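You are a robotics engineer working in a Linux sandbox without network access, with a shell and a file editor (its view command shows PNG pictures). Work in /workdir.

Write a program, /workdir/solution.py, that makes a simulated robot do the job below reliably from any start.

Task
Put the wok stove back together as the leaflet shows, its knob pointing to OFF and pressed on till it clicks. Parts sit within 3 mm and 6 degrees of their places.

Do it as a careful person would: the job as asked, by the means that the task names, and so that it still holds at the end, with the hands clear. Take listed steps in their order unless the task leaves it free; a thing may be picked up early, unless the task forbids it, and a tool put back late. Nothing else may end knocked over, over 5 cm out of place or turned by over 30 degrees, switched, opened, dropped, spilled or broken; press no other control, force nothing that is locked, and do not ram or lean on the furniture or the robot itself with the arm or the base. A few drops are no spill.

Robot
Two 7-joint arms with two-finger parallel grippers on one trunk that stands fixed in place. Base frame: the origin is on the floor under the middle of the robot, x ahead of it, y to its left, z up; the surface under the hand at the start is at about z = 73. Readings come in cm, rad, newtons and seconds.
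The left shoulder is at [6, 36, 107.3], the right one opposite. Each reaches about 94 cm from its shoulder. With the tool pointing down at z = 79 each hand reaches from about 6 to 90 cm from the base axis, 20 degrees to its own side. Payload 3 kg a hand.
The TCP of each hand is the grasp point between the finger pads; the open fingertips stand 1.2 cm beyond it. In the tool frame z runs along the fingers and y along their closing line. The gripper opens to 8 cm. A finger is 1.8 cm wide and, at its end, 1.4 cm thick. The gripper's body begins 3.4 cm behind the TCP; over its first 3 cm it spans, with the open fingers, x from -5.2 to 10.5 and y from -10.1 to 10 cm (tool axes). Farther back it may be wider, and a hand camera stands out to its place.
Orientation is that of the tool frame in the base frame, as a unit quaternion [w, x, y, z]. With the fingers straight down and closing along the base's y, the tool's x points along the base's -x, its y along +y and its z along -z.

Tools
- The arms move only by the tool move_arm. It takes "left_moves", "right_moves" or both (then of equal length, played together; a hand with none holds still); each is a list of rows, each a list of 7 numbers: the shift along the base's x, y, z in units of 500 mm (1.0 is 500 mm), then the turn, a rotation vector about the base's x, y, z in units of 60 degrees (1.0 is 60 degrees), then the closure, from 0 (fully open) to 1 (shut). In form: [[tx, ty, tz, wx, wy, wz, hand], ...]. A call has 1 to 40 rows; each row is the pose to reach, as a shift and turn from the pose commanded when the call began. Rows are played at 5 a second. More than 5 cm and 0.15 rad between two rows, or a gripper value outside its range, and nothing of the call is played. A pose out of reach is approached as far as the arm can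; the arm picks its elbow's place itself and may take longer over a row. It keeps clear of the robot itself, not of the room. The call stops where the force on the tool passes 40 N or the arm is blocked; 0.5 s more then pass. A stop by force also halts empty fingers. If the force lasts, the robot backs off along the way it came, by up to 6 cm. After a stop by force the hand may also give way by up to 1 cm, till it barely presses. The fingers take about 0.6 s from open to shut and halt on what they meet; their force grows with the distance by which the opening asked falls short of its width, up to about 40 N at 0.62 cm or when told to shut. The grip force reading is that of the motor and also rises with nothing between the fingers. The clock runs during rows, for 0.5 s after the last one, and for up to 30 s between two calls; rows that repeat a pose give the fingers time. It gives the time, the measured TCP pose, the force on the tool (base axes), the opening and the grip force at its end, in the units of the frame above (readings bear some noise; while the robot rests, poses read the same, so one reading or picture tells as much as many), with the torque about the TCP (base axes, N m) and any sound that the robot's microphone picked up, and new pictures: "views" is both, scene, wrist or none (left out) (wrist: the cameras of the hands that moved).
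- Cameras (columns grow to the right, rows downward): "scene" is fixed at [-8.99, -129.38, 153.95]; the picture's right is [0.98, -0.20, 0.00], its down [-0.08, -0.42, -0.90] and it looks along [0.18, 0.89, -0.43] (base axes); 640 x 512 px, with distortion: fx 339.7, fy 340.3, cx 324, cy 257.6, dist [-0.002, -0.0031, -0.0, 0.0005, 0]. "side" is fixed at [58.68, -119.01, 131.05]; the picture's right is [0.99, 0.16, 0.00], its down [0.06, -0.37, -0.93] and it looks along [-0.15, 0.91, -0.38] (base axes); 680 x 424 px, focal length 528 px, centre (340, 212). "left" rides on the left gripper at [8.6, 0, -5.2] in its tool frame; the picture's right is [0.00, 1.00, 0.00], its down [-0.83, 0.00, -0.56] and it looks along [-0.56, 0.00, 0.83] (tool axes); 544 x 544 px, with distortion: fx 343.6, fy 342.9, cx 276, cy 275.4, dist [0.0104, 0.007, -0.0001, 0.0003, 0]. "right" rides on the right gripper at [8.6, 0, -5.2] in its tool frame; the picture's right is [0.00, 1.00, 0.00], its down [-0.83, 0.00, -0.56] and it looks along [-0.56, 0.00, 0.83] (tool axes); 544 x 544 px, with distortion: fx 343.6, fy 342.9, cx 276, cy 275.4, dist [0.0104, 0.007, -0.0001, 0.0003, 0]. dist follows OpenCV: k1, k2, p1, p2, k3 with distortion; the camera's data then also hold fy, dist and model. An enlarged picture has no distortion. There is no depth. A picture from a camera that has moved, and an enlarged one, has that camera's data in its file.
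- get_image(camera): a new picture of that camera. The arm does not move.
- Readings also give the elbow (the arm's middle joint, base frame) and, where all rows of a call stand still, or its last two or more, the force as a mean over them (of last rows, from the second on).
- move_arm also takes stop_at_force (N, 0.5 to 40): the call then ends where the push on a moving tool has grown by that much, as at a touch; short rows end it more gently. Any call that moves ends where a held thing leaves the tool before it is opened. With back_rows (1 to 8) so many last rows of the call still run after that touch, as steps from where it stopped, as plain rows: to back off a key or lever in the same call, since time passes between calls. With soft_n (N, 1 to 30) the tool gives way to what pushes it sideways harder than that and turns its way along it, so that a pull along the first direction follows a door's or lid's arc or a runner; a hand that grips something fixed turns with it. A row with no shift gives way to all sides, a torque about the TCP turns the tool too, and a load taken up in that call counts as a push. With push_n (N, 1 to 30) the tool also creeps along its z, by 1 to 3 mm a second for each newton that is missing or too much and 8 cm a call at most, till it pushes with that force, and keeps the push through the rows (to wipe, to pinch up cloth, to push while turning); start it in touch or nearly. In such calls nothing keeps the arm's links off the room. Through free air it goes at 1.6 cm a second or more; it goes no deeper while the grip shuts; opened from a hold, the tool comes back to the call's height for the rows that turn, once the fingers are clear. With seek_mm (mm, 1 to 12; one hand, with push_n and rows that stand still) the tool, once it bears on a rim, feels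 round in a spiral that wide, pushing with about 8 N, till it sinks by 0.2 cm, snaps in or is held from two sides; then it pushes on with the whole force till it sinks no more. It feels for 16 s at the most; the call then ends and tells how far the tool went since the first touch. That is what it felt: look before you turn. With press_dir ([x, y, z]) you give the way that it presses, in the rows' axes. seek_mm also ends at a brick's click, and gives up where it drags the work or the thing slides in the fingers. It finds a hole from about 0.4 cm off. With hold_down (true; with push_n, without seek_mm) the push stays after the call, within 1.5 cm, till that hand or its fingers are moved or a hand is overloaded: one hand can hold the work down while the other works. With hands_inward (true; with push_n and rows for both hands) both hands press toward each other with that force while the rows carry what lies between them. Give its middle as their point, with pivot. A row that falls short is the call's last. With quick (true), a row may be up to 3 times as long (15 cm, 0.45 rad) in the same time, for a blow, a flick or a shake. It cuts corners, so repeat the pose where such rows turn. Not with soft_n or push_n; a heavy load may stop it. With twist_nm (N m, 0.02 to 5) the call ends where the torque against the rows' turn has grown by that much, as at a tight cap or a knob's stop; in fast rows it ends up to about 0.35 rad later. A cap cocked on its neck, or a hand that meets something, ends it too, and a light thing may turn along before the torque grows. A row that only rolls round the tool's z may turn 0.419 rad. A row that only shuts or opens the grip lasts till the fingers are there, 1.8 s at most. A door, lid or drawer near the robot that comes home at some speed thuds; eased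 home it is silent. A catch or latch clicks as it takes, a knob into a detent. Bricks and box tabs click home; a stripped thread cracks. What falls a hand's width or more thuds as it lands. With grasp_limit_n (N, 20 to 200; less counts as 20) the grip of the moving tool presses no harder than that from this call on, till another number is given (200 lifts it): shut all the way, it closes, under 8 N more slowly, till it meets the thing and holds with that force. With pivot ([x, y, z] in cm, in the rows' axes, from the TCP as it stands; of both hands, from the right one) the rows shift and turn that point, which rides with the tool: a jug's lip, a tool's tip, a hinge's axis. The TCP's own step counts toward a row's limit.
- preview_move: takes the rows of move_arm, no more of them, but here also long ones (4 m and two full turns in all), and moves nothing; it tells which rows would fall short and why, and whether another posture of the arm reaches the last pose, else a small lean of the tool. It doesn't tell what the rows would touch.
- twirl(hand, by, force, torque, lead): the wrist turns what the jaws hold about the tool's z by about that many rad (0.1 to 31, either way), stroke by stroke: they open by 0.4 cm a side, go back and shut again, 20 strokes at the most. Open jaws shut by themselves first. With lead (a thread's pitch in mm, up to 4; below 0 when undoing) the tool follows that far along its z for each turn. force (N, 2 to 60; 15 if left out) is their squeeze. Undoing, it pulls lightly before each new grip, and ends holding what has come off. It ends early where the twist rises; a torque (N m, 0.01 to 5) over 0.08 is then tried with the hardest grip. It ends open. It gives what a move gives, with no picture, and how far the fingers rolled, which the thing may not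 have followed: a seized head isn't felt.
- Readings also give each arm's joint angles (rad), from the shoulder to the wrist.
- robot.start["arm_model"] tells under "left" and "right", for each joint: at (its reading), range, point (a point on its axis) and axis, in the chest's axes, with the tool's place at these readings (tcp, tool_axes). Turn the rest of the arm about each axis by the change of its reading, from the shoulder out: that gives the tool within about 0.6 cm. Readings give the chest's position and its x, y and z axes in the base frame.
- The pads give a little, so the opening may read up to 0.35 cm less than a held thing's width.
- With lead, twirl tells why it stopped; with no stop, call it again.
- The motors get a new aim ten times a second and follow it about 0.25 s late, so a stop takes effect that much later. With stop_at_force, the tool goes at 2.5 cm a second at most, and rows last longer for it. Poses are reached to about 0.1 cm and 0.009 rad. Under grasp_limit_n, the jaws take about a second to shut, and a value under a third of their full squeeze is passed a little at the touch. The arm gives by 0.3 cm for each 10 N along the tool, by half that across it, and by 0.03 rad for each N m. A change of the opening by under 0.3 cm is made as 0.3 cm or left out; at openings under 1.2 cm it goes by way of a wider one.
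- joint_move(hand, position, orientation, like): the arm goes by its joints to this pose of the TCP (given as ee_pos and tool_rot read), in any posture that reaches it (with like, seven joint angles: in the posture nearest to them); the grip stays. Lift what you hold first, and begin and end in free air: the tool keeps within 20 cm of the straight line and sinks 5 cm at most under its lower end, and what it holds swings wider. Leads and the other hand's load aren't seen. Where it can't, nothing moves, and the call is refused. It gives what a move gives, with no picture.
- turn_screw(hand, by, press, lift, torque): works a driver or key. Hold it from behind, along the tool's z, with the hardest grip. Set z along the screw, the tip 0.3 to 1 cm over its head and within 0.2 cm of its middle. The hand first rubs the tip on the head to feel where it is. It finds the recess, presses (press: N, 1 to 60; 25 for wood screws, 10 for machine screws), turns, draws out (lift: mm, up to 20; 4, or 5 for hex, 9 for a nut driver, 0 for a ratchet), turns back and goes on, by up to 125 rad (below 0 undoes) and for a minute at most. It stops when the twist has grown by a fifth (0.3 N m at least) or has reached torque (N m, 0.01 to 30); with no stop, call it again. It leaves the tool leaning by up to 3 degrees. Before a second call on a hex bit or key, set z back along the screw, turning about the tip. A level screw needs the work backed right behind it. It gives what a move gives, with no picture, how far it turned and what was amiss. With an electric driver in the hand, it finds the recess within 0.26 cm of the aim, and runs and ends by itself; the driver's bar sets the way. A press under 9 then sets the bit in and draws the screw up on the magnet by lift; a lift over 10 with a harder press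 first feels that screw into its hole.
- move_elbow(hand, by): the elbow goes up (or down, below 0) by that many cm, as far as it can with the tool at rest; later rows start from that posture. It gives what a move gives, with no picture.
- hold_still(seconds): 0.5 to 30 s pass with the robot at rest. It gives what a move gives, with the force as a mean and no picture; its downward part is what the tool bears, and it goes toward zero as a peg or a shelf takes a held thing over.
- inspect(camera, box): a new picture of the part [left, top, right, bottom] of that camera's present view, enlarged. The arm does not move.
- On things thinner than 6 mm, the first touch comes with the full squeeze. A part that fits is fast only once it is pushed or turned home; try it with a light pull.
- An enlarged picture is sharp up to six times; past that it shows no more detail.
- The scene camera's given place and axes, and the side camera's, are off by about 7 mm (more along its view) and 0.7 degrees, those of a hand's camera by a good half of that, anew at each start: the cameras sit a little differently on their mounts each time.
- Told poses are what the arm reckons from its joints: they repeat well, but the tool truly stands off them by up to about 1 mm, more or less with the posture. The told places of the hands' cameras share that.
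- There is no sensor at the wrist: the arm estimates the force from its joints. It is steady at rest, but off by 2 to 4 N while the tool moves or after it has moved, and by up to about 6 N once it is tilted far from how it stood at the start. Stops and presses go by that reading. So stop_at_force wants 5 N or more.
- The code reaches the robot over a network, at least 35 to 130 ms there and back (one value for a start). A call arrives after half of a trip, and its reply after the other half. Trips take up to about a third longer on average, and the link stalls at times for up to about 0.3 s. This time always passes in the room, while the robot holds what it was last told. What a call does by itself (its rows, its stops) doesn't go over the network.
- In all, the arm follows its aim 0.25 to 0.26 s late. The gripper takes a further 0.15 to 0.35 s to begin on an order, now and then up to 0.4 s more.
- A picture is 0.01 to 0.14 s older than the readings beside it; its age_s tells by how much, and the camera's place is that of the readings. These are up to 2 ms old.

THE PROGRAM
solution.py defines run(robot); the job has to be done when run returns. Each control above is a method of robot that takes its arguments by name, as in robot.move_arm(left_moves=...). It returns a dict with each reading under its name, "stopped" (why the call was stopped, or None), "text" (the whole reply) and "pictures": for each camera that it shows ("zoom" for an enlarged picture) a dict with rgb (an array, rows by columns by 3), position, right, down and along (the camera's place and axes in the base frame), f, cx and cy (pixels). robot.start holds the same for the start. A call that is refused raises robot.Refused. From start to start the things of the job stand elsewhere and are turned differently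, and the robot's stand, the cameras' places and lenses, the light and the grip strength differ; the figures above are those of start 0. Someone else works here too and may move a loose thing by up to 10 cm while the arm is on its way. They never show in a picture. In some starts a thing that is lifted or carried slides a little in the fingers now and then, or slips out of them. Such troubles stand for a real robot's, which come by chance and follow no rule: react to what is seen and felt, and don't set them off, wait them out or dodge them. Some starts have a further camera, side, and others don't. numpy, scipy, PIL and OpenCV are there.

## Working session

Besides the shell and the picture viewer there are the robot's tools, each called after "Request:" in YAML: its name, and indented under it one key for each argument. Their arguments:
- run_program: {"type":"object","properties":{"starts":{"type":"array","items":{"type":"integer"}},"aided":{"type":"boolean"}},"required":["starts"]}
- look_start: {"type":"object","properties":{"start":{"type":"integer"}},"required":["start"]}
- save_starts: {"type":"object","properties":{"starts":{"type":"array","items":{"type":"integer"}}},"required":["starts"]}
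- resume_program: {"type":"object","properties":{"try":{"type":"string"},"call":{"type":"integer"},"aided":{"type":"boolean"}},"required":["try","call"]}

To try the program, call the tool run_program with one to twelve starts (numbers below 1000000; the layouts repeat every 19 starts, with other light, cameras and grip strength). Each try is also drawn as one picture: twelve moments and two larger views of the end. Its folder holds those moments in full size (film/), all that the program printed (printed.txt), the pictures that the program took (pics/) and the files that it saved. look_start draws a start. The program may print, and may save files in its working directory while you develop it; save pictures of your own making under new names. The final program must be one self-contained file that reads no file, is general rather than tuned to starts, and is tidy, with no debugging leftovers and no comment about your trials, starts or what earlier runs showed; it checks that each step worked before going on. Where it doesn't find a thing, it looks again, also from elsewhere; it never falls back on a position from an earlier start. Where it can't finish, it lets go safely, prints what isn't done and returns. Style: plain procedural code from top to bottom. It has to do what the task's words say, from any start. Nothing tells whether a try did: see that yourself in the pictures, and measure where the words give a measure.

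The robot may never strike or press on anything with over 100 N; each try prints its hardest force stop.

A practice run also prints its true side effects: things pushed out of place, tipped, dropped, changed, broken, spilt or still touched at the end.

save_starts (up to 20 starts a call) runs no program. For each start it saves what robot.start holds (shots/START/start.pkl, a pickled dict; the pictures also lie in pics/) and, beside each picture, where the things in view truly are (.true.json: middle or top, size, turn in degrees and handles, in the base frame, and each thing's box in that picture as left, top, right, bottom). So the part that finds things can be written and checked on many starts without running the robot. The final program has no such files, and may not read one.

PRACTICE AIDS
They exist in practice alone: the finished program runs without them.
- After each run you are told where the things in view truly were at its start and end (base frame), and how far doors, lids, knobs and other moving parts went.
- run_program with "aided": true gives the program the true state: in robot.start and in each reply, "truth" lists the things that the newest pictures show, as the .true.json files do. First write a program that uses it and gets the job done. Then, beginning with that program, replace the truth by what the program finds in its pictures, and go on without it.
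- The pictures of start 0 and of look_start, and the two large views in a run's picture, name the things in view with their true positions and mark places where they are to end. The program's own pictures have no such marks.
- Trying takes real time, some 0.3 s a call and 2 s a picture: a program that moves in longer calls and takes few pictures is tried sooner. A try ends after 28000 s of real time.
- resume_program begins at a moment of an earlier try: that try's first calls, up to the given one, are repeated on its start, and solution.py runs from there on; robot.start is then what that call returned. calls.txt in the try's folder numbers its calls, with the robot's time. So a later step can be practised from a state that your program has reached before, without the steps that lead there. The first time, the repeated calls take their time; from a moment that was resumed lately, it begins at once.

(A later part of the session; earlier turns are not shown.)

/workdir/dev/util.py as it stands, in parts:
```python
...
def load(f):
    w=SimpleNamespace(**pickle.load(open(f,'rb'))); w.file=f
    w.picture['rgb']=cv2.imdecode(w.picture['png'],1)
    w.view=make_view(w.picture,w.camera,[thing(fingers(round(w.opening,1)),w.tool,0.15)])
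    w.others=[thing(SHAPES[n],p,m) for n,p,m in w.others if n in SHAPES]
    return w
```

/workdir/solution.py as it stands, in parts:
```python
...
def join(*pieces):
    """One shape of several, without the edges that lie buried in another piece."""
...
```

Request:
run_program:
  starts: [148,149,150,151,152,153,154,155,156,157,158,159]

```text
start 148: the program ran to its end; ended at 685 s after 439 calls; force stops 0; side effects: none; picture: runs/074_start148/film.png
truly, at the start (base frame, cm): drip pan middle [85.2, 23.5, 74.9], turned -159.0 degrees; burner base middle [77.8, -22.5, 76.5], turned -90.0 degrees; flame ring middle [76.3, -37.4, 74.9], turned 150.0 degrees; ring cap middle [60.2, -43.2, 74.6], turned -26.0 degrees; burner crown middle [68.1, -20.7, 75.5], turned -179.0 degrees; centre cap middle [48.8, 6.8, 74.0], turned 43.0 degrees; wok support middle [58.6, 34.0, 78.8], turned 0.0 degrees; wok support middle [58.6, 28.5, 78.8], turned 0.0 degrees; wok support middle [58.6, 23.0, 78.8], turned 0.0 degrees; wok support middle [58.6, 17.5, 78.8], turned 0.0 degrees; gas knob middle [54.3, -26.6, 75.4], turned -81.0 degrees; wok stove middle [67.9, -2.0, 78.6], turned -90.0 degrees; blue draining board middle [67.3, -2.0, 74.5], turned -90.0 degrees
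truly, at the end (base frame, cm): drip pan middle [69.1, -2.0, 82.0], turned -154.0 degrees; burner base middle [69.1, -2.0, 83.6], turned -90.0 degrees; flame ring middle [69.1, -2.0, 84.3], turned 151.0 degrees; ring cap middle [69.1, -2.0, 85.0], turned -27.0 degrees; burner crown middle [69.0, -2.0, 85.5], turned -164.0 degrees; centre cap middle [69.1, -2.0, 86.9], turned 42.0 degrees; wok support middle [62.7, 4.5, 85.8], turned 135.0 degrees; wok support middle [62.7, -8.4, 85.8], turned -135.0 degrees; wok support middle [75.5, 4.3, 85.8], turned 45.0 degrees; wok support middle [75.4, -8.3, 85.8], turned -45.0 degrees; gas knob middle [56.1, -2.0, 82.5], turned -89.0 degrees

start 149: the program ran to its end; ended at 737 s after 445 calls; force stops 0; side effects: none; picture: runs/074_start149/film.png
truly, at the start (base frame, cm): drip pan middle [81.2, 24.0, 75.0], turned 47.0 degrees; burner base middle [77.8, -22.5, 76.5], turned -90.0 degrees; flame ring middle [77.0, -40.8, 74.9], turned 79.0 degrees; ring cap middle [61.3, -43.3, 74.6], turned 21.0 degrees; burner crown middle [66.3, -22.5, 75.5], turned -90.0 degrees; centre cap middle [49.2, -25.0, 74.4], turned 92.0 degrees; wok support middle [58.6, 34.0, 78.8], turned 0.0 degrees; wok support middle [58.6, 28.5, 78.8], turned 0.0 degrees; wok support middle [58.6, 23.0, 78.8], turned 0.0 degrees; wok support middle [58.6, 17.5, 78.8], turned 0.0 degrees; gas knob middle [57.0, -31.0, 75.4], turned 60.0 degrees; wok stove middle [67.9, -2.0, 78.6], turned -90.0 degrees; blue draining board middle [67.3, -2.0, 74.5], turned -90.0 degrees; stove leaflet middle [94.9, -33.2, 86.3], turned -90.0 degrees
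truly, at the end (base frame, cm): drip pan middle [69.1, -1.9, 82.0], turned 50.0 degrees; burner base middle [69.1, -2.0, 83.6], turned -90.0 degrees; flame ring middle [69.1, -2.0, 84.3], turned 80.0 degrees; ring cap middle [69.0, -1.9, 85.0], turned 21.0 degrees; burner crown middle [69.1, -2.0, 85.5], turned -90.0 degrees; centre cap middle [69.1, -1.9, 86.9], turned 92.0 degrees; wok support middle [62.7, 4.4, 85.8], turned 134.0 degrees; wok support middle [62.8, -8.3, 85.8], turned -135.0 degrees; wok support middle [75.4, -8.3, 85.8], turned -45.0 degrees; wok support middle [75.5, 4.3, 85.8], turned 45.0 degrees; gas knob middle [56.1, -2.0, 82.5], turned -89.0 degrees

start 150: the program ran to its end; ended at 720 s after 467 calls; force stops 0; side effects: none; picture: runs/074_start150/film.png
truly, at the start (base frame, cm): drip pan middle [78.0, 34.6, 75.0], turned -22.0 degrees; burner base middle [77.8, -17.5, 76.5], turned -90.0 degrees; flame ring middle [77.8, -30.5, 74.9], turned -90.0 degrees; ring cap middle [63.8, -30.5, 74.9], turned -90.0 degrees; burner crown middle [67.8, -14.9, 75.5], turned 151.0 degrees; centre cap middle [53.8, -18.7, 75.0], turned -47.0 degrees; wok support middle [58.6, 39.0, 78.8], turned 0.0 degrees; wok support middle [58.6, 33.5, 78.8], turned 0.0 degrees; wok support middle [58.6, 28.0, 78.8], turned 0.0 degrees; wok support middle [58.6, 22.5, 78.8], turned 0.0 degrees; gas knob middle [54.0, -33.6, 75.4], turned 27.0 degrees; wok stove middle [67.9, 3.0, 78.6], turned -90.0 degrees; blue draining board middle [67.3, 3.0, 74.5], turned -90.0 degrees
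truly, at the end (base frame, cm): drip pan middle [69.1, 3.0, 82.0], turned -19.0 degrees; burner base middle [69.1, 3.1, 83.6], turned -90.0 degrees; flame ring middle [69.1, 3.1, 84.3], turned -89.0 degrees; ring cap middle [69.1, 3.0, 85.0], turned -90.0 degrees; burner crown middle [69.1, 3.0, 85.5], turned 151.0 degrees; centre cap middle [69.1, 3.0, 86.9], turned -48.0 degrees; wok support middle [62.8, 9.4, 85.8], turned 135.0 degrees; wok support middle [62.7, -3.3, 85.8], turned -135.0 degrees; wok support middle [75.5, 9.4, 85.8], turned 45.0 degrees; wok support middle [75.5, -3.3, 85.8], turned -45.0 degrees; gas knob middle [56.1, 3.0, 82.5], turned -89.0 degrees

start 151: the program ran to its end; ended at 748 s after 451 calls; force stops 0; side effects: none; picture: runs/074_start151/film.png
truly, at the start (base frame, cm): drip pan middle [77.6, 35.3, 75.0], turned -50.0 degrees; burner base middle [77.8, -22.5, 76.5], turned -90.0 degrees; flame ring middle [76.4, -42.7, 74.8], turned 175.0 degrees; ring cap middle [63.8, -35.5, 74.9], turned -90.0 degrees; burner crown middle [66.3, -22.5, 75.5], turned -90.0 degrees; centre cap middle [53.3, -21.8, 75.0], turned -11.0 degrees; wok support middle [58.6, 34.0, 78.8], turned 0.0 degrees; wok support middle [58.6, 28.5, 78.8], turned 0.0 degrees; wok support middle [58.6, 23.0, 78.8], turned 0.0 degrees; wok support middle [58.6, 17.5, 78.8], turned 0.0 degrees; gas knob middle [48.2, -32.0, 74.2], turned 165.0 degrees; wok stove middle [67.9, -2.0, 78.6], turned -90.0 degrees; blue draining board middle [67.3, -2.0, 74.5], turned -90.0 degrees
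truly, at the end (base frame, cm): drip pan middle [69.2, -2.0, 82.0], turned -55.0 degrees; burner base middle [69.1, -2.0, 83.6], turned -87.0 degrees; flame ring middle [69.1, -2.0, 84.3], turned 175.0 degrees; ring cap middle [69.0, -2.0, 85.0], turned -90.0 degrees; burner crown middle [69.0, -2.0, 85.5], turned -90.0 degrees; centre cap middle [69.1, -2.0, 86.9], turned -11.0 degrees; wok support middle [62.7, 4.4, 85.8], turned 135.0 degrees; wok support middle [62.7, -8.3, 85.8], turned -135.0 degrees; wok support middle [75.5, -8.3, 85.8], turned -45.0 degrees; wok support middle [75.4, 4.4, 85.8], turned 45.0 degrees; gas knob middle [56.1, -2.0, 82.5], turned -90.0 degrees

start 152: the program ran to its end; ended at 756 s after 455 calls; force stops 0; side effects: none; picture: runs/074_start152/film.png
truly, at the start (base frame, cm): drip pan middle [78.1, 34.7, 75.0], turned -81.0 degrees; burner base middle [77.8, -22.5, 76.5], turned -90.0 degrees; flame ring middle [77.8, -35.5, 74.9], turned -90.0 degrees; ring cap middle [63.8, -35.5, 74.9], turned -90.0 degrees; burner crown middle [67.7, -23.9, 75.5], turned -13.0 degrees; centre cap middle [49.0, -16.9, 74.0], turned 98.0 degrees; wok support middle [58.6, 34.0, 78.8], turned 0.0 degrees; wok support middle [58.6, 28.5, 78.8], turned 0.0 degrees; wok support middle [58.6, 23.0, 78.8], turned 0.0 degrees; wok support middle [58.6, 17.5, 78.8], turned 0.0 degrees; gas knob middle [46.9, -31.5, 74.2], turned 93.0 degrees; wok stove middle [67.9, -2.0, 78.6], turned -90.0 degrees; blue draining board middle [67.3, -2.0, 74.5], turned -90.0 degrees
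truly, at the end (base frame, cm): drip pan middle [69.1, -2.0, 82.0], turned -78.0 degrees; burner base middle [69.1, -2.1, 83.6], turned -90.0 degrees; flame ring middle [69.1, -2.1, 84.3], turned -90.0 degrees; ring cap middle [69.2, -2.0, 85.0], turned -90.0 degrees; burner crown middle [69.0, -2.1, 85.5], turned -13.0 degrees; centre cap middle [69.0, -2.0, 86.9], turned 99.0 degrees; wok support middle [62.7, -8.3, 85.8], turned -135.0 degrees; wok support middle [75.4, -8.3, 85.8], turned -45.0 degrees; wok support middle [75.4, 4.4, 85.8], turned 45.0 degrees; wok support middle [62.7, 4.4, 85.8], turned 135.0 degrees; gas knob middle [56.1, -2.0, 82.5], turned -90.0 degrees

start 153: the program ran to its end; ended at 709 s after 449 calls; force stops 0; side effects: none; picture: runs/074_start153/film.png
truly, at the start (base frame, cm): drip pan middle [79.8, 38.3, 75.0], turned -118.0 degrees; burner base middle [82.8, -17.5, 76.5], turned -90.0 degrees; flame ring middle [82.8, -30.5, 74.9], turned -90.0 degrees; ring cap middle [68.8, -30.5, 74.9], turned -90.0 degrees; burner crown middle [71.3, -17.5, 75.5], turned -90.0 degrees; centre cap middle [52.3, 2.2, 73.8], turned 167.0 degrees; wok support middle [63.6, 39.0, 78.8], turned 0.0 degrees; wok support middle [63.6, 33.5, 78.8], turned 0.0 degrees; wok support middle [63.6, 28.0, 78.8], turned 0.0 degrees; wok support middle [63.6, 22.5, 78.8], turned 0.0 degrees; gas knob middle [59.2, -33.0, 75.4], turned 15.0 degrees; wok stove middle [72.9, 3.0, 78.6], turned -90.0 degrees; blue draining board middle [72.3, 3.0, 74.5], turned -90.0 degrees
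truly, at the end (base frame, cm): drip pan middle [74.2, 3.0, 82.0], turned -119.0 degrees; burner base middle [74.1, 3.0, 83.6], turned -90.0 degrees; flame ring middle [74.1, 3.1, 84.3], turned -91.0 degrees; ring cap middle [74.1, 3.0, 85.0], turned -90.0 degrees; burner crown middle [74.1, 3.0, 85.5], turned -90.0 degrees; centre cap middle [74.1, 3.0, 86.9], turned 167.0 degrees; wok support middle [67.7, 9.4, 85.8], turned 135.0 degrees; wok support middle [80.4, 9.4, 85.8], turned 45.0 degrees; wok support middle [67.7, -3.3, 85.8], turned -135.0 degrees; wok support middle [80.4, -3.3, 85.8], turned -45.0 degrees; gas knob middle [61.1, 3.0, 82.5], turned -90.0 degrees

start 154: the program ran to its end; ended at 917 s after 525 calls; force stops 2, the hardest at 42 N; side effects: none; picture: runs/074_start154/film.png
truly, at the start (base frame, cm): drip pan middle [72.4, 22.4, 75.0], turned 85.0 degrees; burner base middle [77.8, -22.5, 76.5], turned -90.0 degrees; flame ring middle [77.8, -35.5, 74.9], turned -90.0 degrees; ring cap middle [62.6, -39.6, 74.9], turned -85.0 degrees; burner crown middle [66.3, -22.5, 75.5], turned -90.0 degrees; centre cap middle [48.9, -21.0, 74.0], turned -147.0 degrees; wok support middle [58.6, 34.0, 78.8], turned 0.0 degrees; wok support middle [58.6, 28.5, 78.8], turned 0.0 degrees; wok support middle [58.6, 23.0, 78.8], turned 0.0 degrees; wok support middle [58.6, 17.5, 78.8], turned 0.0 degrees; gas knob middle [48.2, -31.4, 74.2], turned 57.0 degrees; wok stove middle [67.9, -2.0, 78.6], turned -90.0 degrees; blue draining board middle [67.3, -2.0, 74.5], turned -90.0 degrees
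truly, at the end (base frame, cm): drip pan middle [69.1, -2.0, 82.0], turned 87.0 degrees; burner base middle [69.1, -2.0, 83.6], turned -90.0 degrees; flame ring middle [69.0, -2.0, 84.3], turned -93.0 degrees; ring cap middle [69.1, -2.0, 85.0], turned -101.0 degrees; burner crown middle [69.1, -2.0, 85.5], turned -90.0 degrees; centre cap middle [69.1, -2.0, 86.9], turned -132.0 degrees; wok support middle [75.5, -8.3, 85.8], turned -45.0 degrees; wok support middle [62.8, -8.3, 85.8], turned -135.0 degrees; wok support middle [62.7, 4.4, 85.8], turned 135.0 degrees; wok support middle [75.5, 4.4, 85.8], turned 45.0 degrees; gas knob middle [56.1, -2.0, 82.5], turned -90.0 degrees

start 155: the program ran to its end; ended at 713 s after 447 calls; force stops 0; side effects: none; picture: runs/074_start155/film.png
truly, at the start (base frame, cm): drip pan middle [82.8, 24.6, 75.0], turned -32.0 degrees; burner base middle [77.8, -22.5, 76.5], turned -90.0 degrees; flame ring middle [75.2, -37.0, 74.9], turned -26.0 degrees; ring cap middle [59.8, -43.4, 74.5], turned -19.0 degrees; burner crown middle [67.5, -21.7, 75.5], turned 74.0 degrees; centre cap middle [48.9, -8.7, 74.0], turned 120.0 degrees; wok support middle [58.6, 34.0, 78.8], turned 0.0 degrees; wok support middle [58.6, 28.5, 78.8], turned 0.0 degrees; wok support middle [58.6, 23.0, 78.8], turned 0.0 degrees; wok support middle [58.6, 17.5, 78.8], turned 0.0 degrees; gas knob middle [53.3, -29.0, 75.4], turned 5.0 degrees; wok stove middle [67.9, -2.0, 78.6], turned -90.0 degrees
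truly, at the end (base frame, cm): drip pan middle [69.2, -1.9, 82.0], turned -30.0 degrees; burner base middle [69.1, -2.0, 83.6], turned -90.0 degrees; flame ring middle [69.0, -2.0, 84.3], turned -26.0 degrees; ring cap middle [69.1, -1.9, 85.0], turned -20.0 degrees; burner crown middle [69.1, -2.0, 85.5], turned 74.0 degrees; centre cap middle [69.2, -2.0, 86.9], turned 121.0 degrees; wok support middle [62.8, -8.3, 85.8], turned -135.0 degrees; wok support middle [62.7, 4.4, 85.8], turned 135.0 degrees; wok support middle [75.4, 4.4, 85.8], turned 45.0 degrees; wok support middle [75.5, -8.3, 85.8], turned -45.0 degrees; gas knob middle [56.1, -2.0, 82.5], turned -90.0 degrees

start 156: the program ran to its end; ended at 914 s after 529 calls; force stops 0; side effects: none; picture: runs/074_start156/film.png
truly, at the start (base frame, cm): drip pan middle [75.8, 33.9, 75.0], turned -172.0 degrees; burner base middle [77.8, -22.5, 76.5], turned -90.0 degrees; flame ring middle [77.8, -35.5, 74.9], turned -90.0 degrees; ring cap middle [60.4, -27.4, 74.9], turned -20.0 degrees; burner crown middle [87.0, -3.8, 74.3], turned -168.0 degrees; centre cap middle [48.8, -8.1, 74.0], turned -47.0 degrees; wok support middle [58.6, 34.0, 78.8], turned 0.0 degrees; wok support middle [58.6, 28.5, 78.8], turned 0.0 degrees; wok support middle [58.6, 23.0, 78.8], turned 0.0 degrees; wok support middle [58.6, 17.5, 78.8], turned 0.0 degrees; gas knob middle [47.0, -26.7, 74.2], turned 165.0 degrees; wok stove middle [67.9, -2.0, 78.6], turned -90.0 degrees; stove leaflet middle [94.3, -32.0, 86.3], turned -90.0 degrees; blue draining board middle [67.3, -2.0, 74.5], turned -90.0 degrees
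truly, at the end (base frame, cm): drip pan middle [69.2, -2.0, 82.0], turned -167.0 degrees; burner base middle [69.2, -2.0, 83.6], turned -90.0 degrees; flame ring middle [69.1, -2.0, 84.3], turned -91.0 degrees; ring cap middle [69.2, -2.1, 85.0], turned -20.0 degrees; burner crown middle [69.2, -2.0, 85.5], turned -114.0 degrees; centre cap middle [69.1, -2.0, 86.9], turned -46.0 degrees; wok support middle [62.8, 4.4, 85.8], turned 135.0 degrees; wok support middle [75.5, -8.3, 85.8], turned -45.0 degrees; wok support middle [75.4, 4.4, 85.8], turned 45.0 degrees; wok support middle [62.8, -8.3, 85.8], turned -135.0 degrees; gas knob middle [56.1, -2.0, 82.5], turned -89.0 degrees

start 157: the program ran to its end; ended at 729 s after 448 calls; force stops 0; side effects: none; picture: runs/074_start157/film.png
truly, at the start (base frame, cm): drip pan middle [82.8, 34.3, 75.0], turned -15.0 degrees; burner base middle [87.8, -17.5, 76.5], turned -90.0 degrees; flame ring middle [87.8, -30.5, 74.9], turned -90.0 degrees; ring cap middle [71.7, -38.0, 74.6], turned -89.0 degrees; burner crown middle [78.4, -14.8, 75.5], turned 88.0 degrees; centre cap middle [58.9, 5.4, 74.0], turned -60.0 degrees; wok support middle [68.6, 39.0, 78.8], turned 0.0 degrees; wok support middle [68.6, 33.5, 78.8], turned 0.0 degrees; wok support middle [68.6, 28.0, 78.8], turned 0.0 degrees; wok support middle [68.6, 22.5, 78.8], turned 0.0 degrees; gas knob middle [62.4, -25.2, 75.4], turned 91.0 degrees; wok stove middle [77.9, 3.0, 78.6], turned -90.0 degrees
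truly, at the end (base frame, cm): drip pan middle [79.2, 3.0, 82.0], turned -13.0 degrees; burner base middle [79.1, 3.0, 83.6], turned -90.0 degrees; flame ring middle [79.1, 3.0, 84.3], turned -60.0 degrees; ring cap middle [79.2, 3.0, 85.0], turned -74.0 degrees; burner crown middle [79.1, 3.0, 85.5], turned 31.0 degrees; centre cap middle [79.1, 3.0, 86.9], turned -57.0 degrees; wok support middle [72.8, -3.3, 85.8], turned -135.0 degrees; wok support middle [72.7, 9.4, 85.8], turned 135.0 degrees; wok support middle [85.4, 9.3, 85.8], turned 45.0 degrees; wok support middle [85.5, -3.3, 85.8], turned -45.0 degrees; gas knob middle [66.1, 3.0, 82.5], turned -89.0 degrees

start 158: the program ran to its end; ended at 788 s after 467 calls; force stops 0; side effects: none; picture: runs/074_start158/film.png
truly, at the start (base frame, cm): drip pan middle [86.8, 32.9, 75.0], turned 107.0 degrees; burner base middle [82.8, -17.5, 76.5], turned -90.0 degrees; flame ring middle [82.8, -30.5, 74.9], turned -90.0 degrees; ring cap middle [68.8, -30.5, 74.9], turned -90.0 degrees; burner crown middle [73.4, -15.3, 75.5], turned 25.0 degrees; centre cap middle [51.5, -17.3, 73.8], turned -69.0 degrees; wok support middle [63.6, 39.0, 78.8], turned 0.0 degrees; wok support middle [63.6, 33.5, 78.8], turned 0.0 degrees; wok support middle [63.6, 28.0, 78.8], turned 0.0 degrees; wok support middle [63.6, 22.5, 78.8], turned 0.0 degrees; gas knob middle [53.4, -26.4, 74.8], turned 58.0 degrees; wok stove middle [72.9, 3.0, 78.6], turned -90.0 degrees; blue draining board middle [72.3, 3.0, 74.5], turned -90.0 degrees
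truly, at the end (base frame, cm): drip pan middle [74.2, 3.0, 82.0], turned 94.0 degrees; burner base middle [74.1, 3.0, 83.6], turned -90.0 degrees; flame ring middle [74.0, 3.1, 84.3], turned -90.0 degrees; ring cap middle [74.1, 3.0, 85.0], turned -96.0 degrees; burner crown middle [74.0, 3.0, 85.5], turned 23.0 degrees; centre cap middle [74.1, 3.1, 86.9], turned -71.0 degrees; wok support middle [67.7, 9.4, 85.8], turned 135.0 degrees; wok support middle [67.7, -3.3, 85.8], turned -135.0 degrees; wok support middle [80.5, 9.4, 85.8], turned 45.0 degrees; wok support middle [80.4, -3.3, 85.8], turned -45.0 degrees; gas knob middle [61.1, 3.0, 82.5], turned -90.0 degrees

start 159: the program ran to its end; ended at 686 s after 452 calls; force stops 0; side effects: none; picture: runs/074_start159/film.png
truly, at the start (base frame, cm): drip pan middle [81.6, 40.1, 75.0], turned 118.0 degrees; burner base middle [82.8, -17.5, 76.5], turned -90.0 degrees; flame ring middle [82.8, -30.5, 74.9], turned -90.0 degrees; ring cap middle [68.8, -30.5, 74.9], turned -90.0 degrees; burner crown middle [71.3, -17.5, 75.5], turned -90.0 degrees; centre cap middle [50.1, -16.6, 73.8], turned -161.0 degrees; wok support middle [63.6, 39.0, 78.8], turned 0.0 degrees; wok support middle [63.6, 33.5, 78.8], turned 0.0 degrees; wok support middle [63.6, 28.0, 78.8], turned 0.0 degrees; wok support middle [63.6, 22.5, 78.8], turned 0.0 degrees; gas knob middle [56.3, -26.0, 75.4], turned 23.0 degrees; wok stove middle [72.9, 3.0, 78.6], turned -90.0 degrees; blue draining board middle [72.3, 3.0, 74.5], turned -90.0 degrees; stove leaflet middle [99.3, -27.0, 86.3], turned -90.0 degrees
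truly, at the end (base frame, cm): drip pan middle [74.1, 3.0, 82.0], turned 121.0 degrees; burner base middle [74.1, 3.1, 83.6], turned -90.0 degrees; flame ring middle [74.1, 3.0, 84.3], turned -90.0 degrees; ring cap middle [74.1, 3.0, 85.0], turned -90.0 degrees; burner crown middle [74.1, 3.0, 85.5], turned -90.0 degrees; centre cap middle [74.1, 3.0, 86.9], turned -161.0 degrees; wok support middle [67.8, 9.4, 85.8], turned 135.0 degrees; wok support middle [67.8, -3.4, 85.8], turned -135.0 degrees; wok support middle [80.4, 9.4, 85.8], turned 45.0 degrees; wok support middle [80.5, -3.3, 85.8], turned -45.0 degrees; gas knob middle [61.1, 3.0, 82.5], turned -90.0 degrees
```

```bash
cd /workdir; for d in runs/073* runs/074*; do echo $d "printed:[$(cat $d/printed.txt)]" $(cmp $d/solution.py solution.py && echo same) $(grep -c joint_move $d/calls.txt); done; ls runs/073_start147/pics | head -5; cat runs/073_start147/pics/$(ls runs/073_start147/pics | grep json | sed -n 40p); echo; python3 - <<'E'
import glob,json,numpy as np,os,re
for d in sorted(glob.glob('/workdir/runs/07[34]*')):
    T={int(l.split()[0]):float(l.split()[1]) for l in open(d+'/calls.txt') if l[0].isdigit()}
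    out=[]
    for f in sorted(glob.glob(d+'/pics/*zoom*.json')):
        j=json.load(open(f)); p=np.array(j['position']); a=np.array(j['along'])
        if p[2]>103 and j['f']<460*1.0*(j['cx']*2/544 if j['cx']>0 else 1) : 
            t=p+a*(73-p[2])/a[2]; out.append('%s(%d,%d)'%(os.path.basename(f).split('_')[0],t[0],t[1]))
    print(d[-8:],' '.join(out))
E
```

```text
runs/073_start147 printed:[] same 1
runs/074_start148 printed:[] same 0
runs/074_start149 printed:[] same 0
runs/074_start150 printed:[] same 0
runs/074_start151 printed:[] same 0
runs/074_start152 printed:[] same 0
runs/074_start153 printed:[] same 0
runs/074_start154 printed:[] same 1
runs/074_start155 printed:[] same 0
runs/074_start156 printed:[] same 0
runs/074_start157 printed:[] same 0
runs/074_start158 printed:[] same 0
runs/074_start159 printed:[] same 0
000_left.json
000_left.png
000_right.json
000_right.png
000_scene.json
{"position": [60.21, 5.74, 95.06], "right": [-0.0166, 0.9998, -0.0056], "down": [0.8255, 0.0168, 0.5642], "along": [0.5642, 0.0048, -0.8257], "f": 436.0, "cx": 347.3, "cy": 346.5, "age_s": 0.021}
start147 004(66,-22) 016(61,3) 035(66,-21) 063(74,-8) 084(66,21) 168(72,-44) 288(51,-6) 333(54,-2) 337(54,-2) 341(54,-3) 344(54,-2) 346(54,-2) 351(64,0) 358(41,1) 359(41,1) 364(66,-22) 369(79,-11) 373(79,-11) 377(65,22) 385(79,11) 389(48,-38) 396(47,38) 403(71,-44) 409(71,44) 583(78,-1) 702(78,-2)
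start148 004(65,-21) 016(61,3) 037(66,-22) 041(66,-22) 062(74,-8) 084(66,22)
start149 004(66,-22) 016(61,3) 036(66,-22) 039(66,-22) 044(66,-22) 064(74,-8) 085(65,21)
start150 004(66,-22) 016(61,7) 037(66,-21) 059(76,-2) 079(66,22) 257(66,-21)
start151 004(66,-21) 016(61,3) 035(66,-21) 059(75,-7) 079(66,22) 136(79,-11)
start152 004(66,-21) 016(61,2) 036(65,-22) 062(75,-8) 083(66,21)
start153 004(66,-22) 016(66,7) 037(66,-22) 063(78,-1) 083(66,22) 266(42,1)
start154 004(66,-22) 016(61,2) 037(65,-21) 064(75,-8) 085(66,21) 362(68,10) 365(68,10) 367(69,10) 369(69,10) 385(47,-39) 451(78,-1) 534(48,-37)
start155 004(65,-22) 016(61,2) 035(66,-21) 042(66,-22) 062(74,-8) 082(66,21)
start156 004(66,-21) 016(61,3) 037(66,-21) 055(60,-5) 070(74,-8) 090(65,21) 113(75,41) 127(76,34) 262(64,-1)
start157 004(66,-21) 008(65,22) 014(63,0) 026(71,8) 045(65,-21) 090(65,22) 378(88,2)
start158 004(66,-22) 016(66,7) 037(66,-22) 062(78,-1) 083(66,22) 198(66,-22) 248(73,-15)
start159 004(66,-22) 016(66,7) 035(66,-21) 039(66,-21) 062(78,-2) 082(65,21)
```

```bash
cd /workdir; cat > /tmp/m.py <<'E'
import glob,os,sys,cv2,numpy as np
def sheet(specs,out,S=200,cols=8):
    tiles=[]
    for run,lo,hi in specs:
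        d=glob.glob('/workdir/runs/07[34]_start%d'%run)[0]
        row=[]
        for f in sorted(glob.glob(d+'/pics/*zoom*.png')):
            n=int(os.path.basename(f).split('_')[0])
            if lo<=n<=hi:
                im=cv2.resize(cv2.imread(f)[::-1,::-1],(S,S),interpolation=cv2.INTER_AREA).copy()
                cv2.putText(im,'%d:%d'%(run,n),(2,14),0,0.5,(0,255,255),1); row.append(im)
        while len(row)%cols: row.append(np.zeros((S,S,3),np.uint8))
        tiles+=row
    cv2.imwrite(out,np.vstack([np.hstack(tiles[i:i+cols]) for i in range(0,len(tiles),cols)]))
sheet([(147,158,172),(147,278,345),(147,400,425)],'/tmp/a.png')
sheet([(154,345,395),(156,100,132)],'/tmp/b.png')
sheet([(157,368,382),(158,190,202),(158,238,252),(151,128,140),(150,249,261),(153,258,270)],'/tmp/c.png')
E
python3 /tmp/m.py; grep -n joint_move runs/073_start147/calls.txt runs/074_start154/calls.txt
```

```text
runs/073_start147/calls.txt:281:281 531.2 s joint_move
runs/074_start154/calls.txt:349:349 601.5 s joint_move
```

View /tmp/a.png

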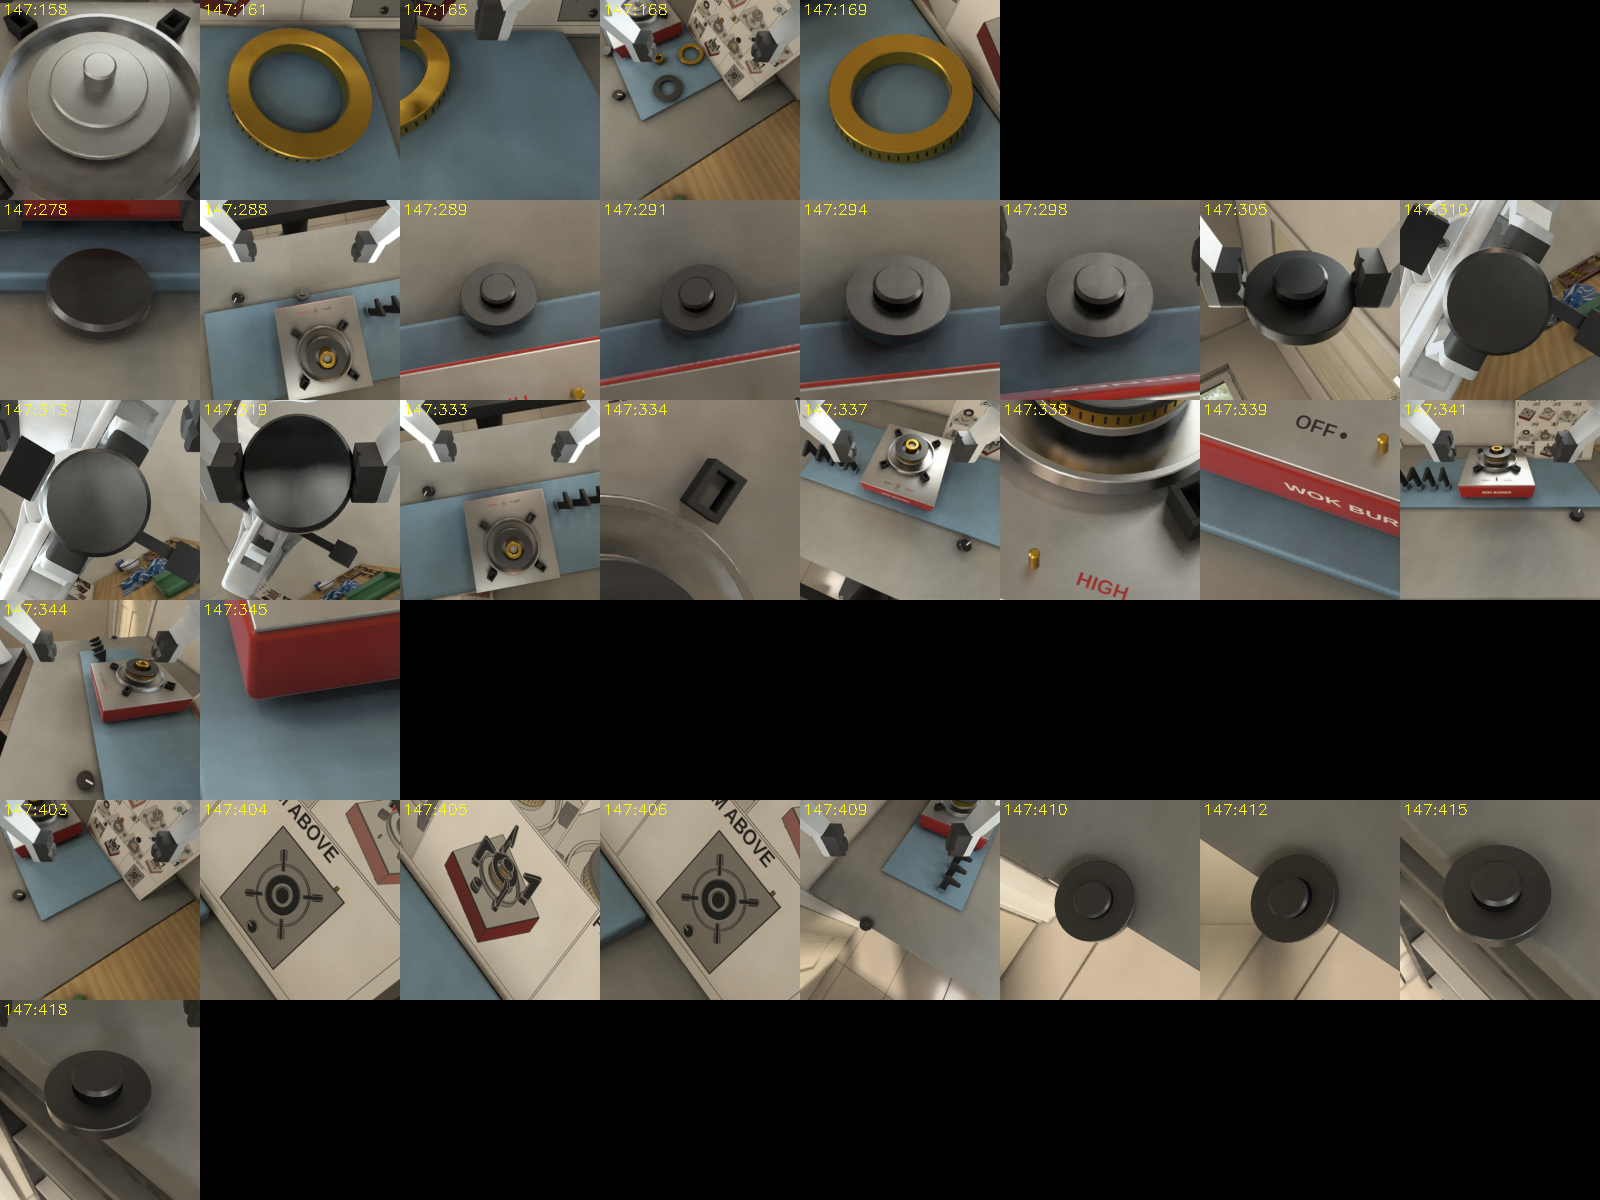

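View /tmp/b.png

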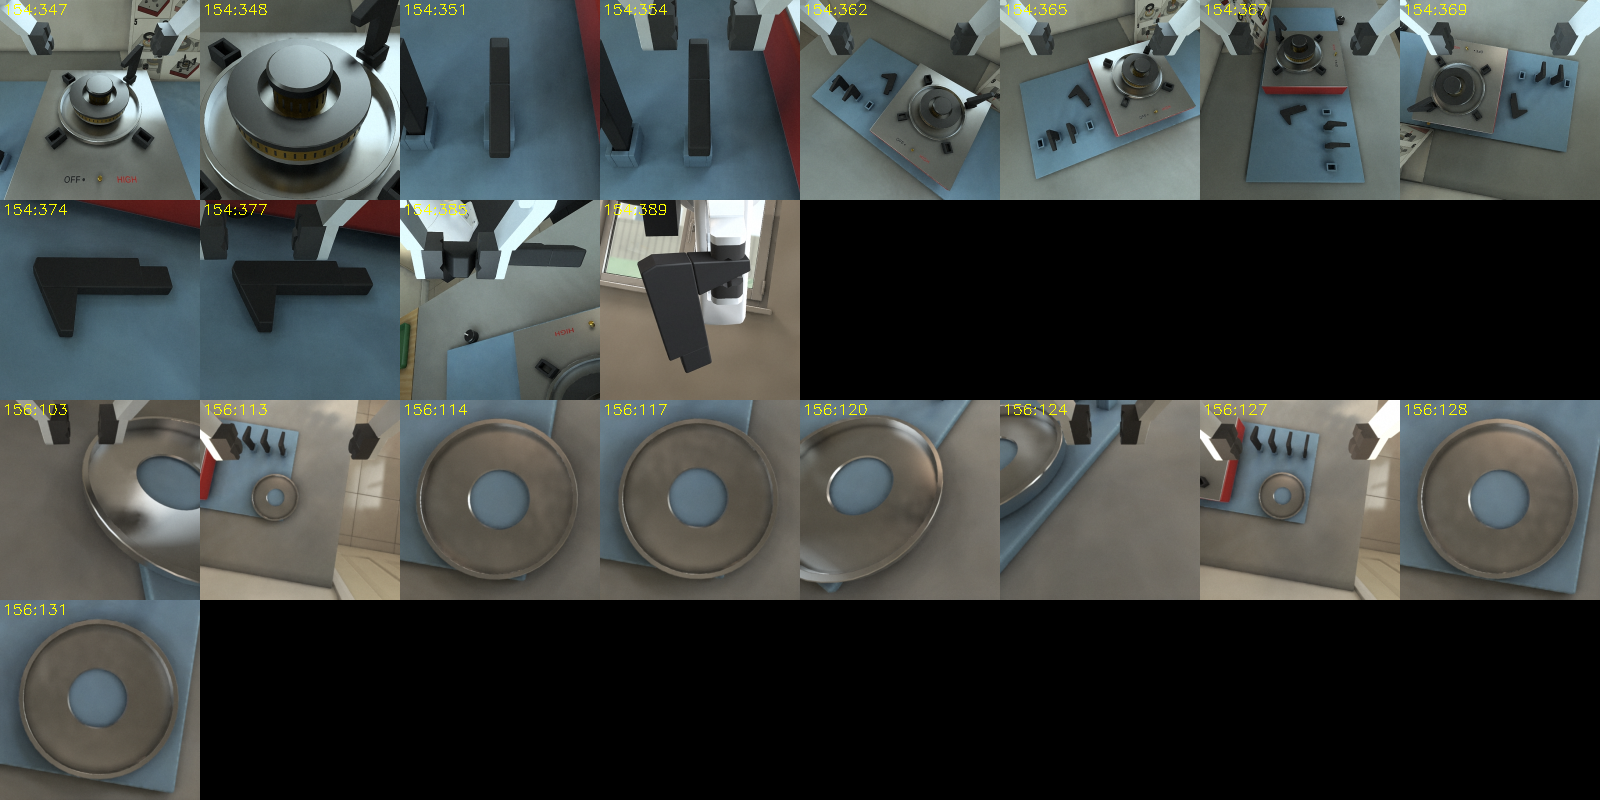

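View /tmp/c.png

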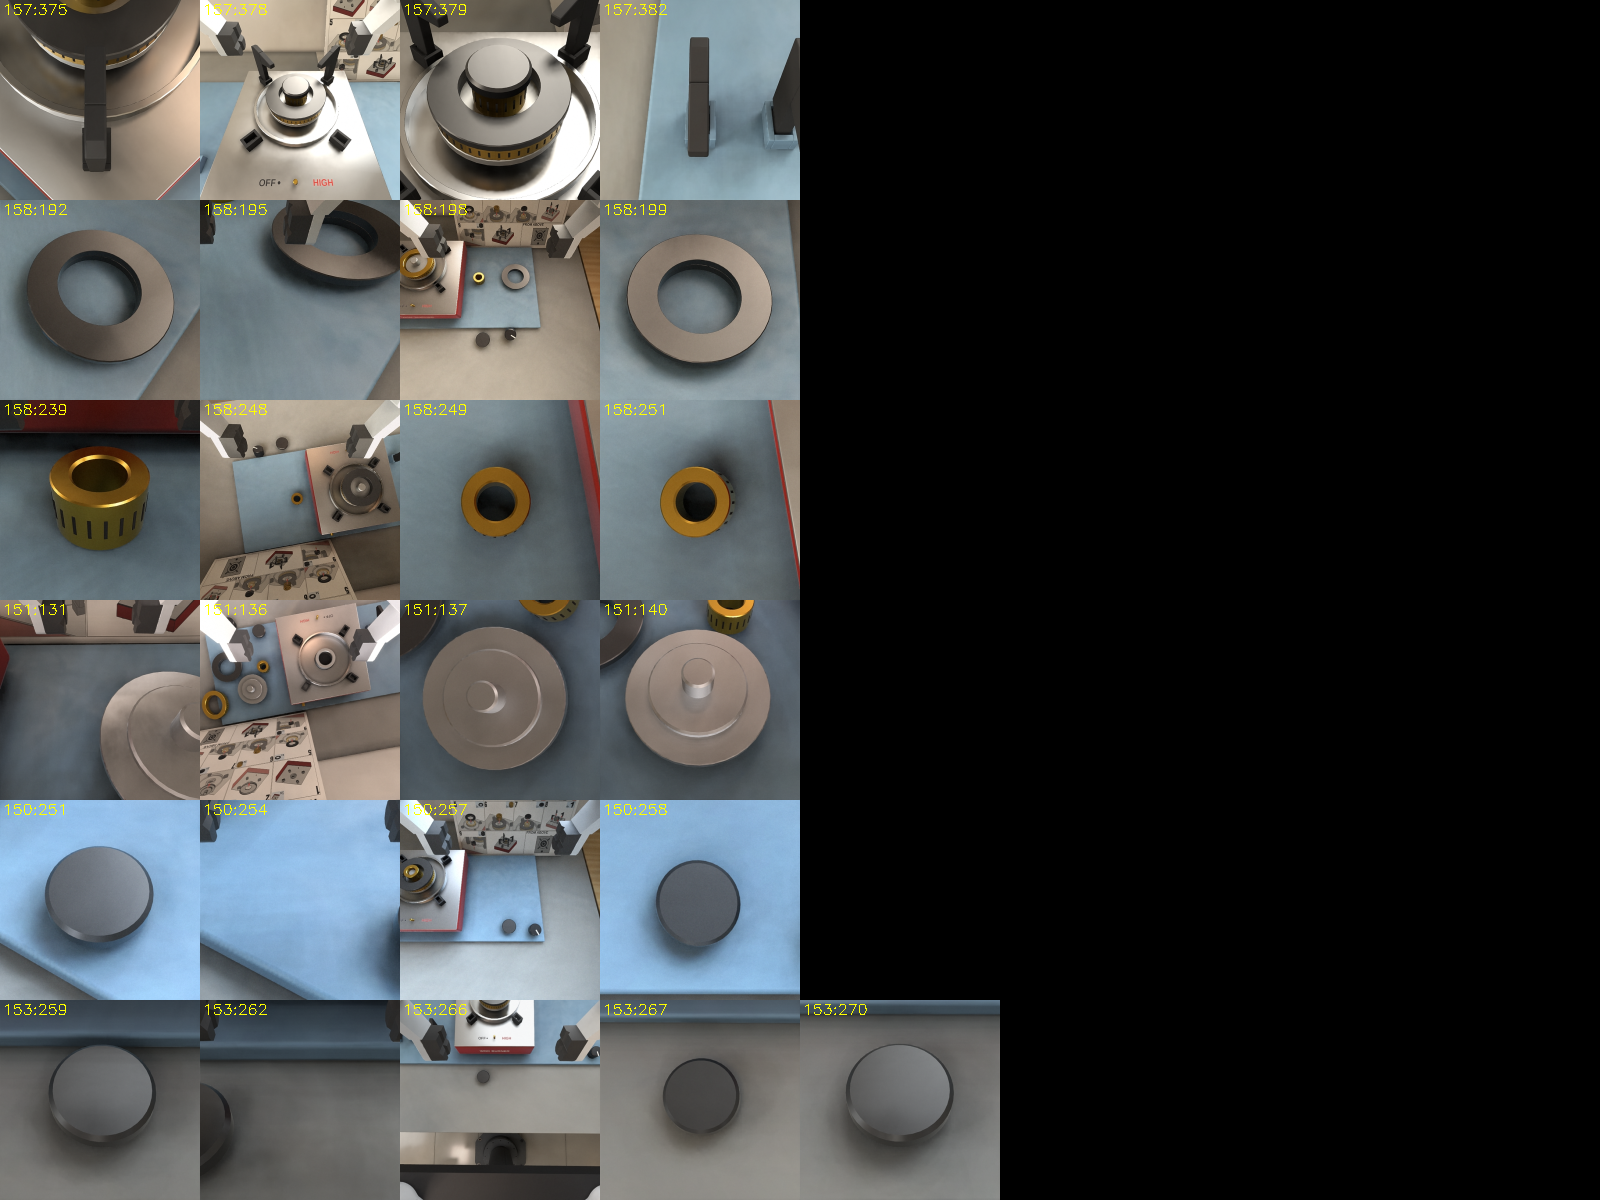

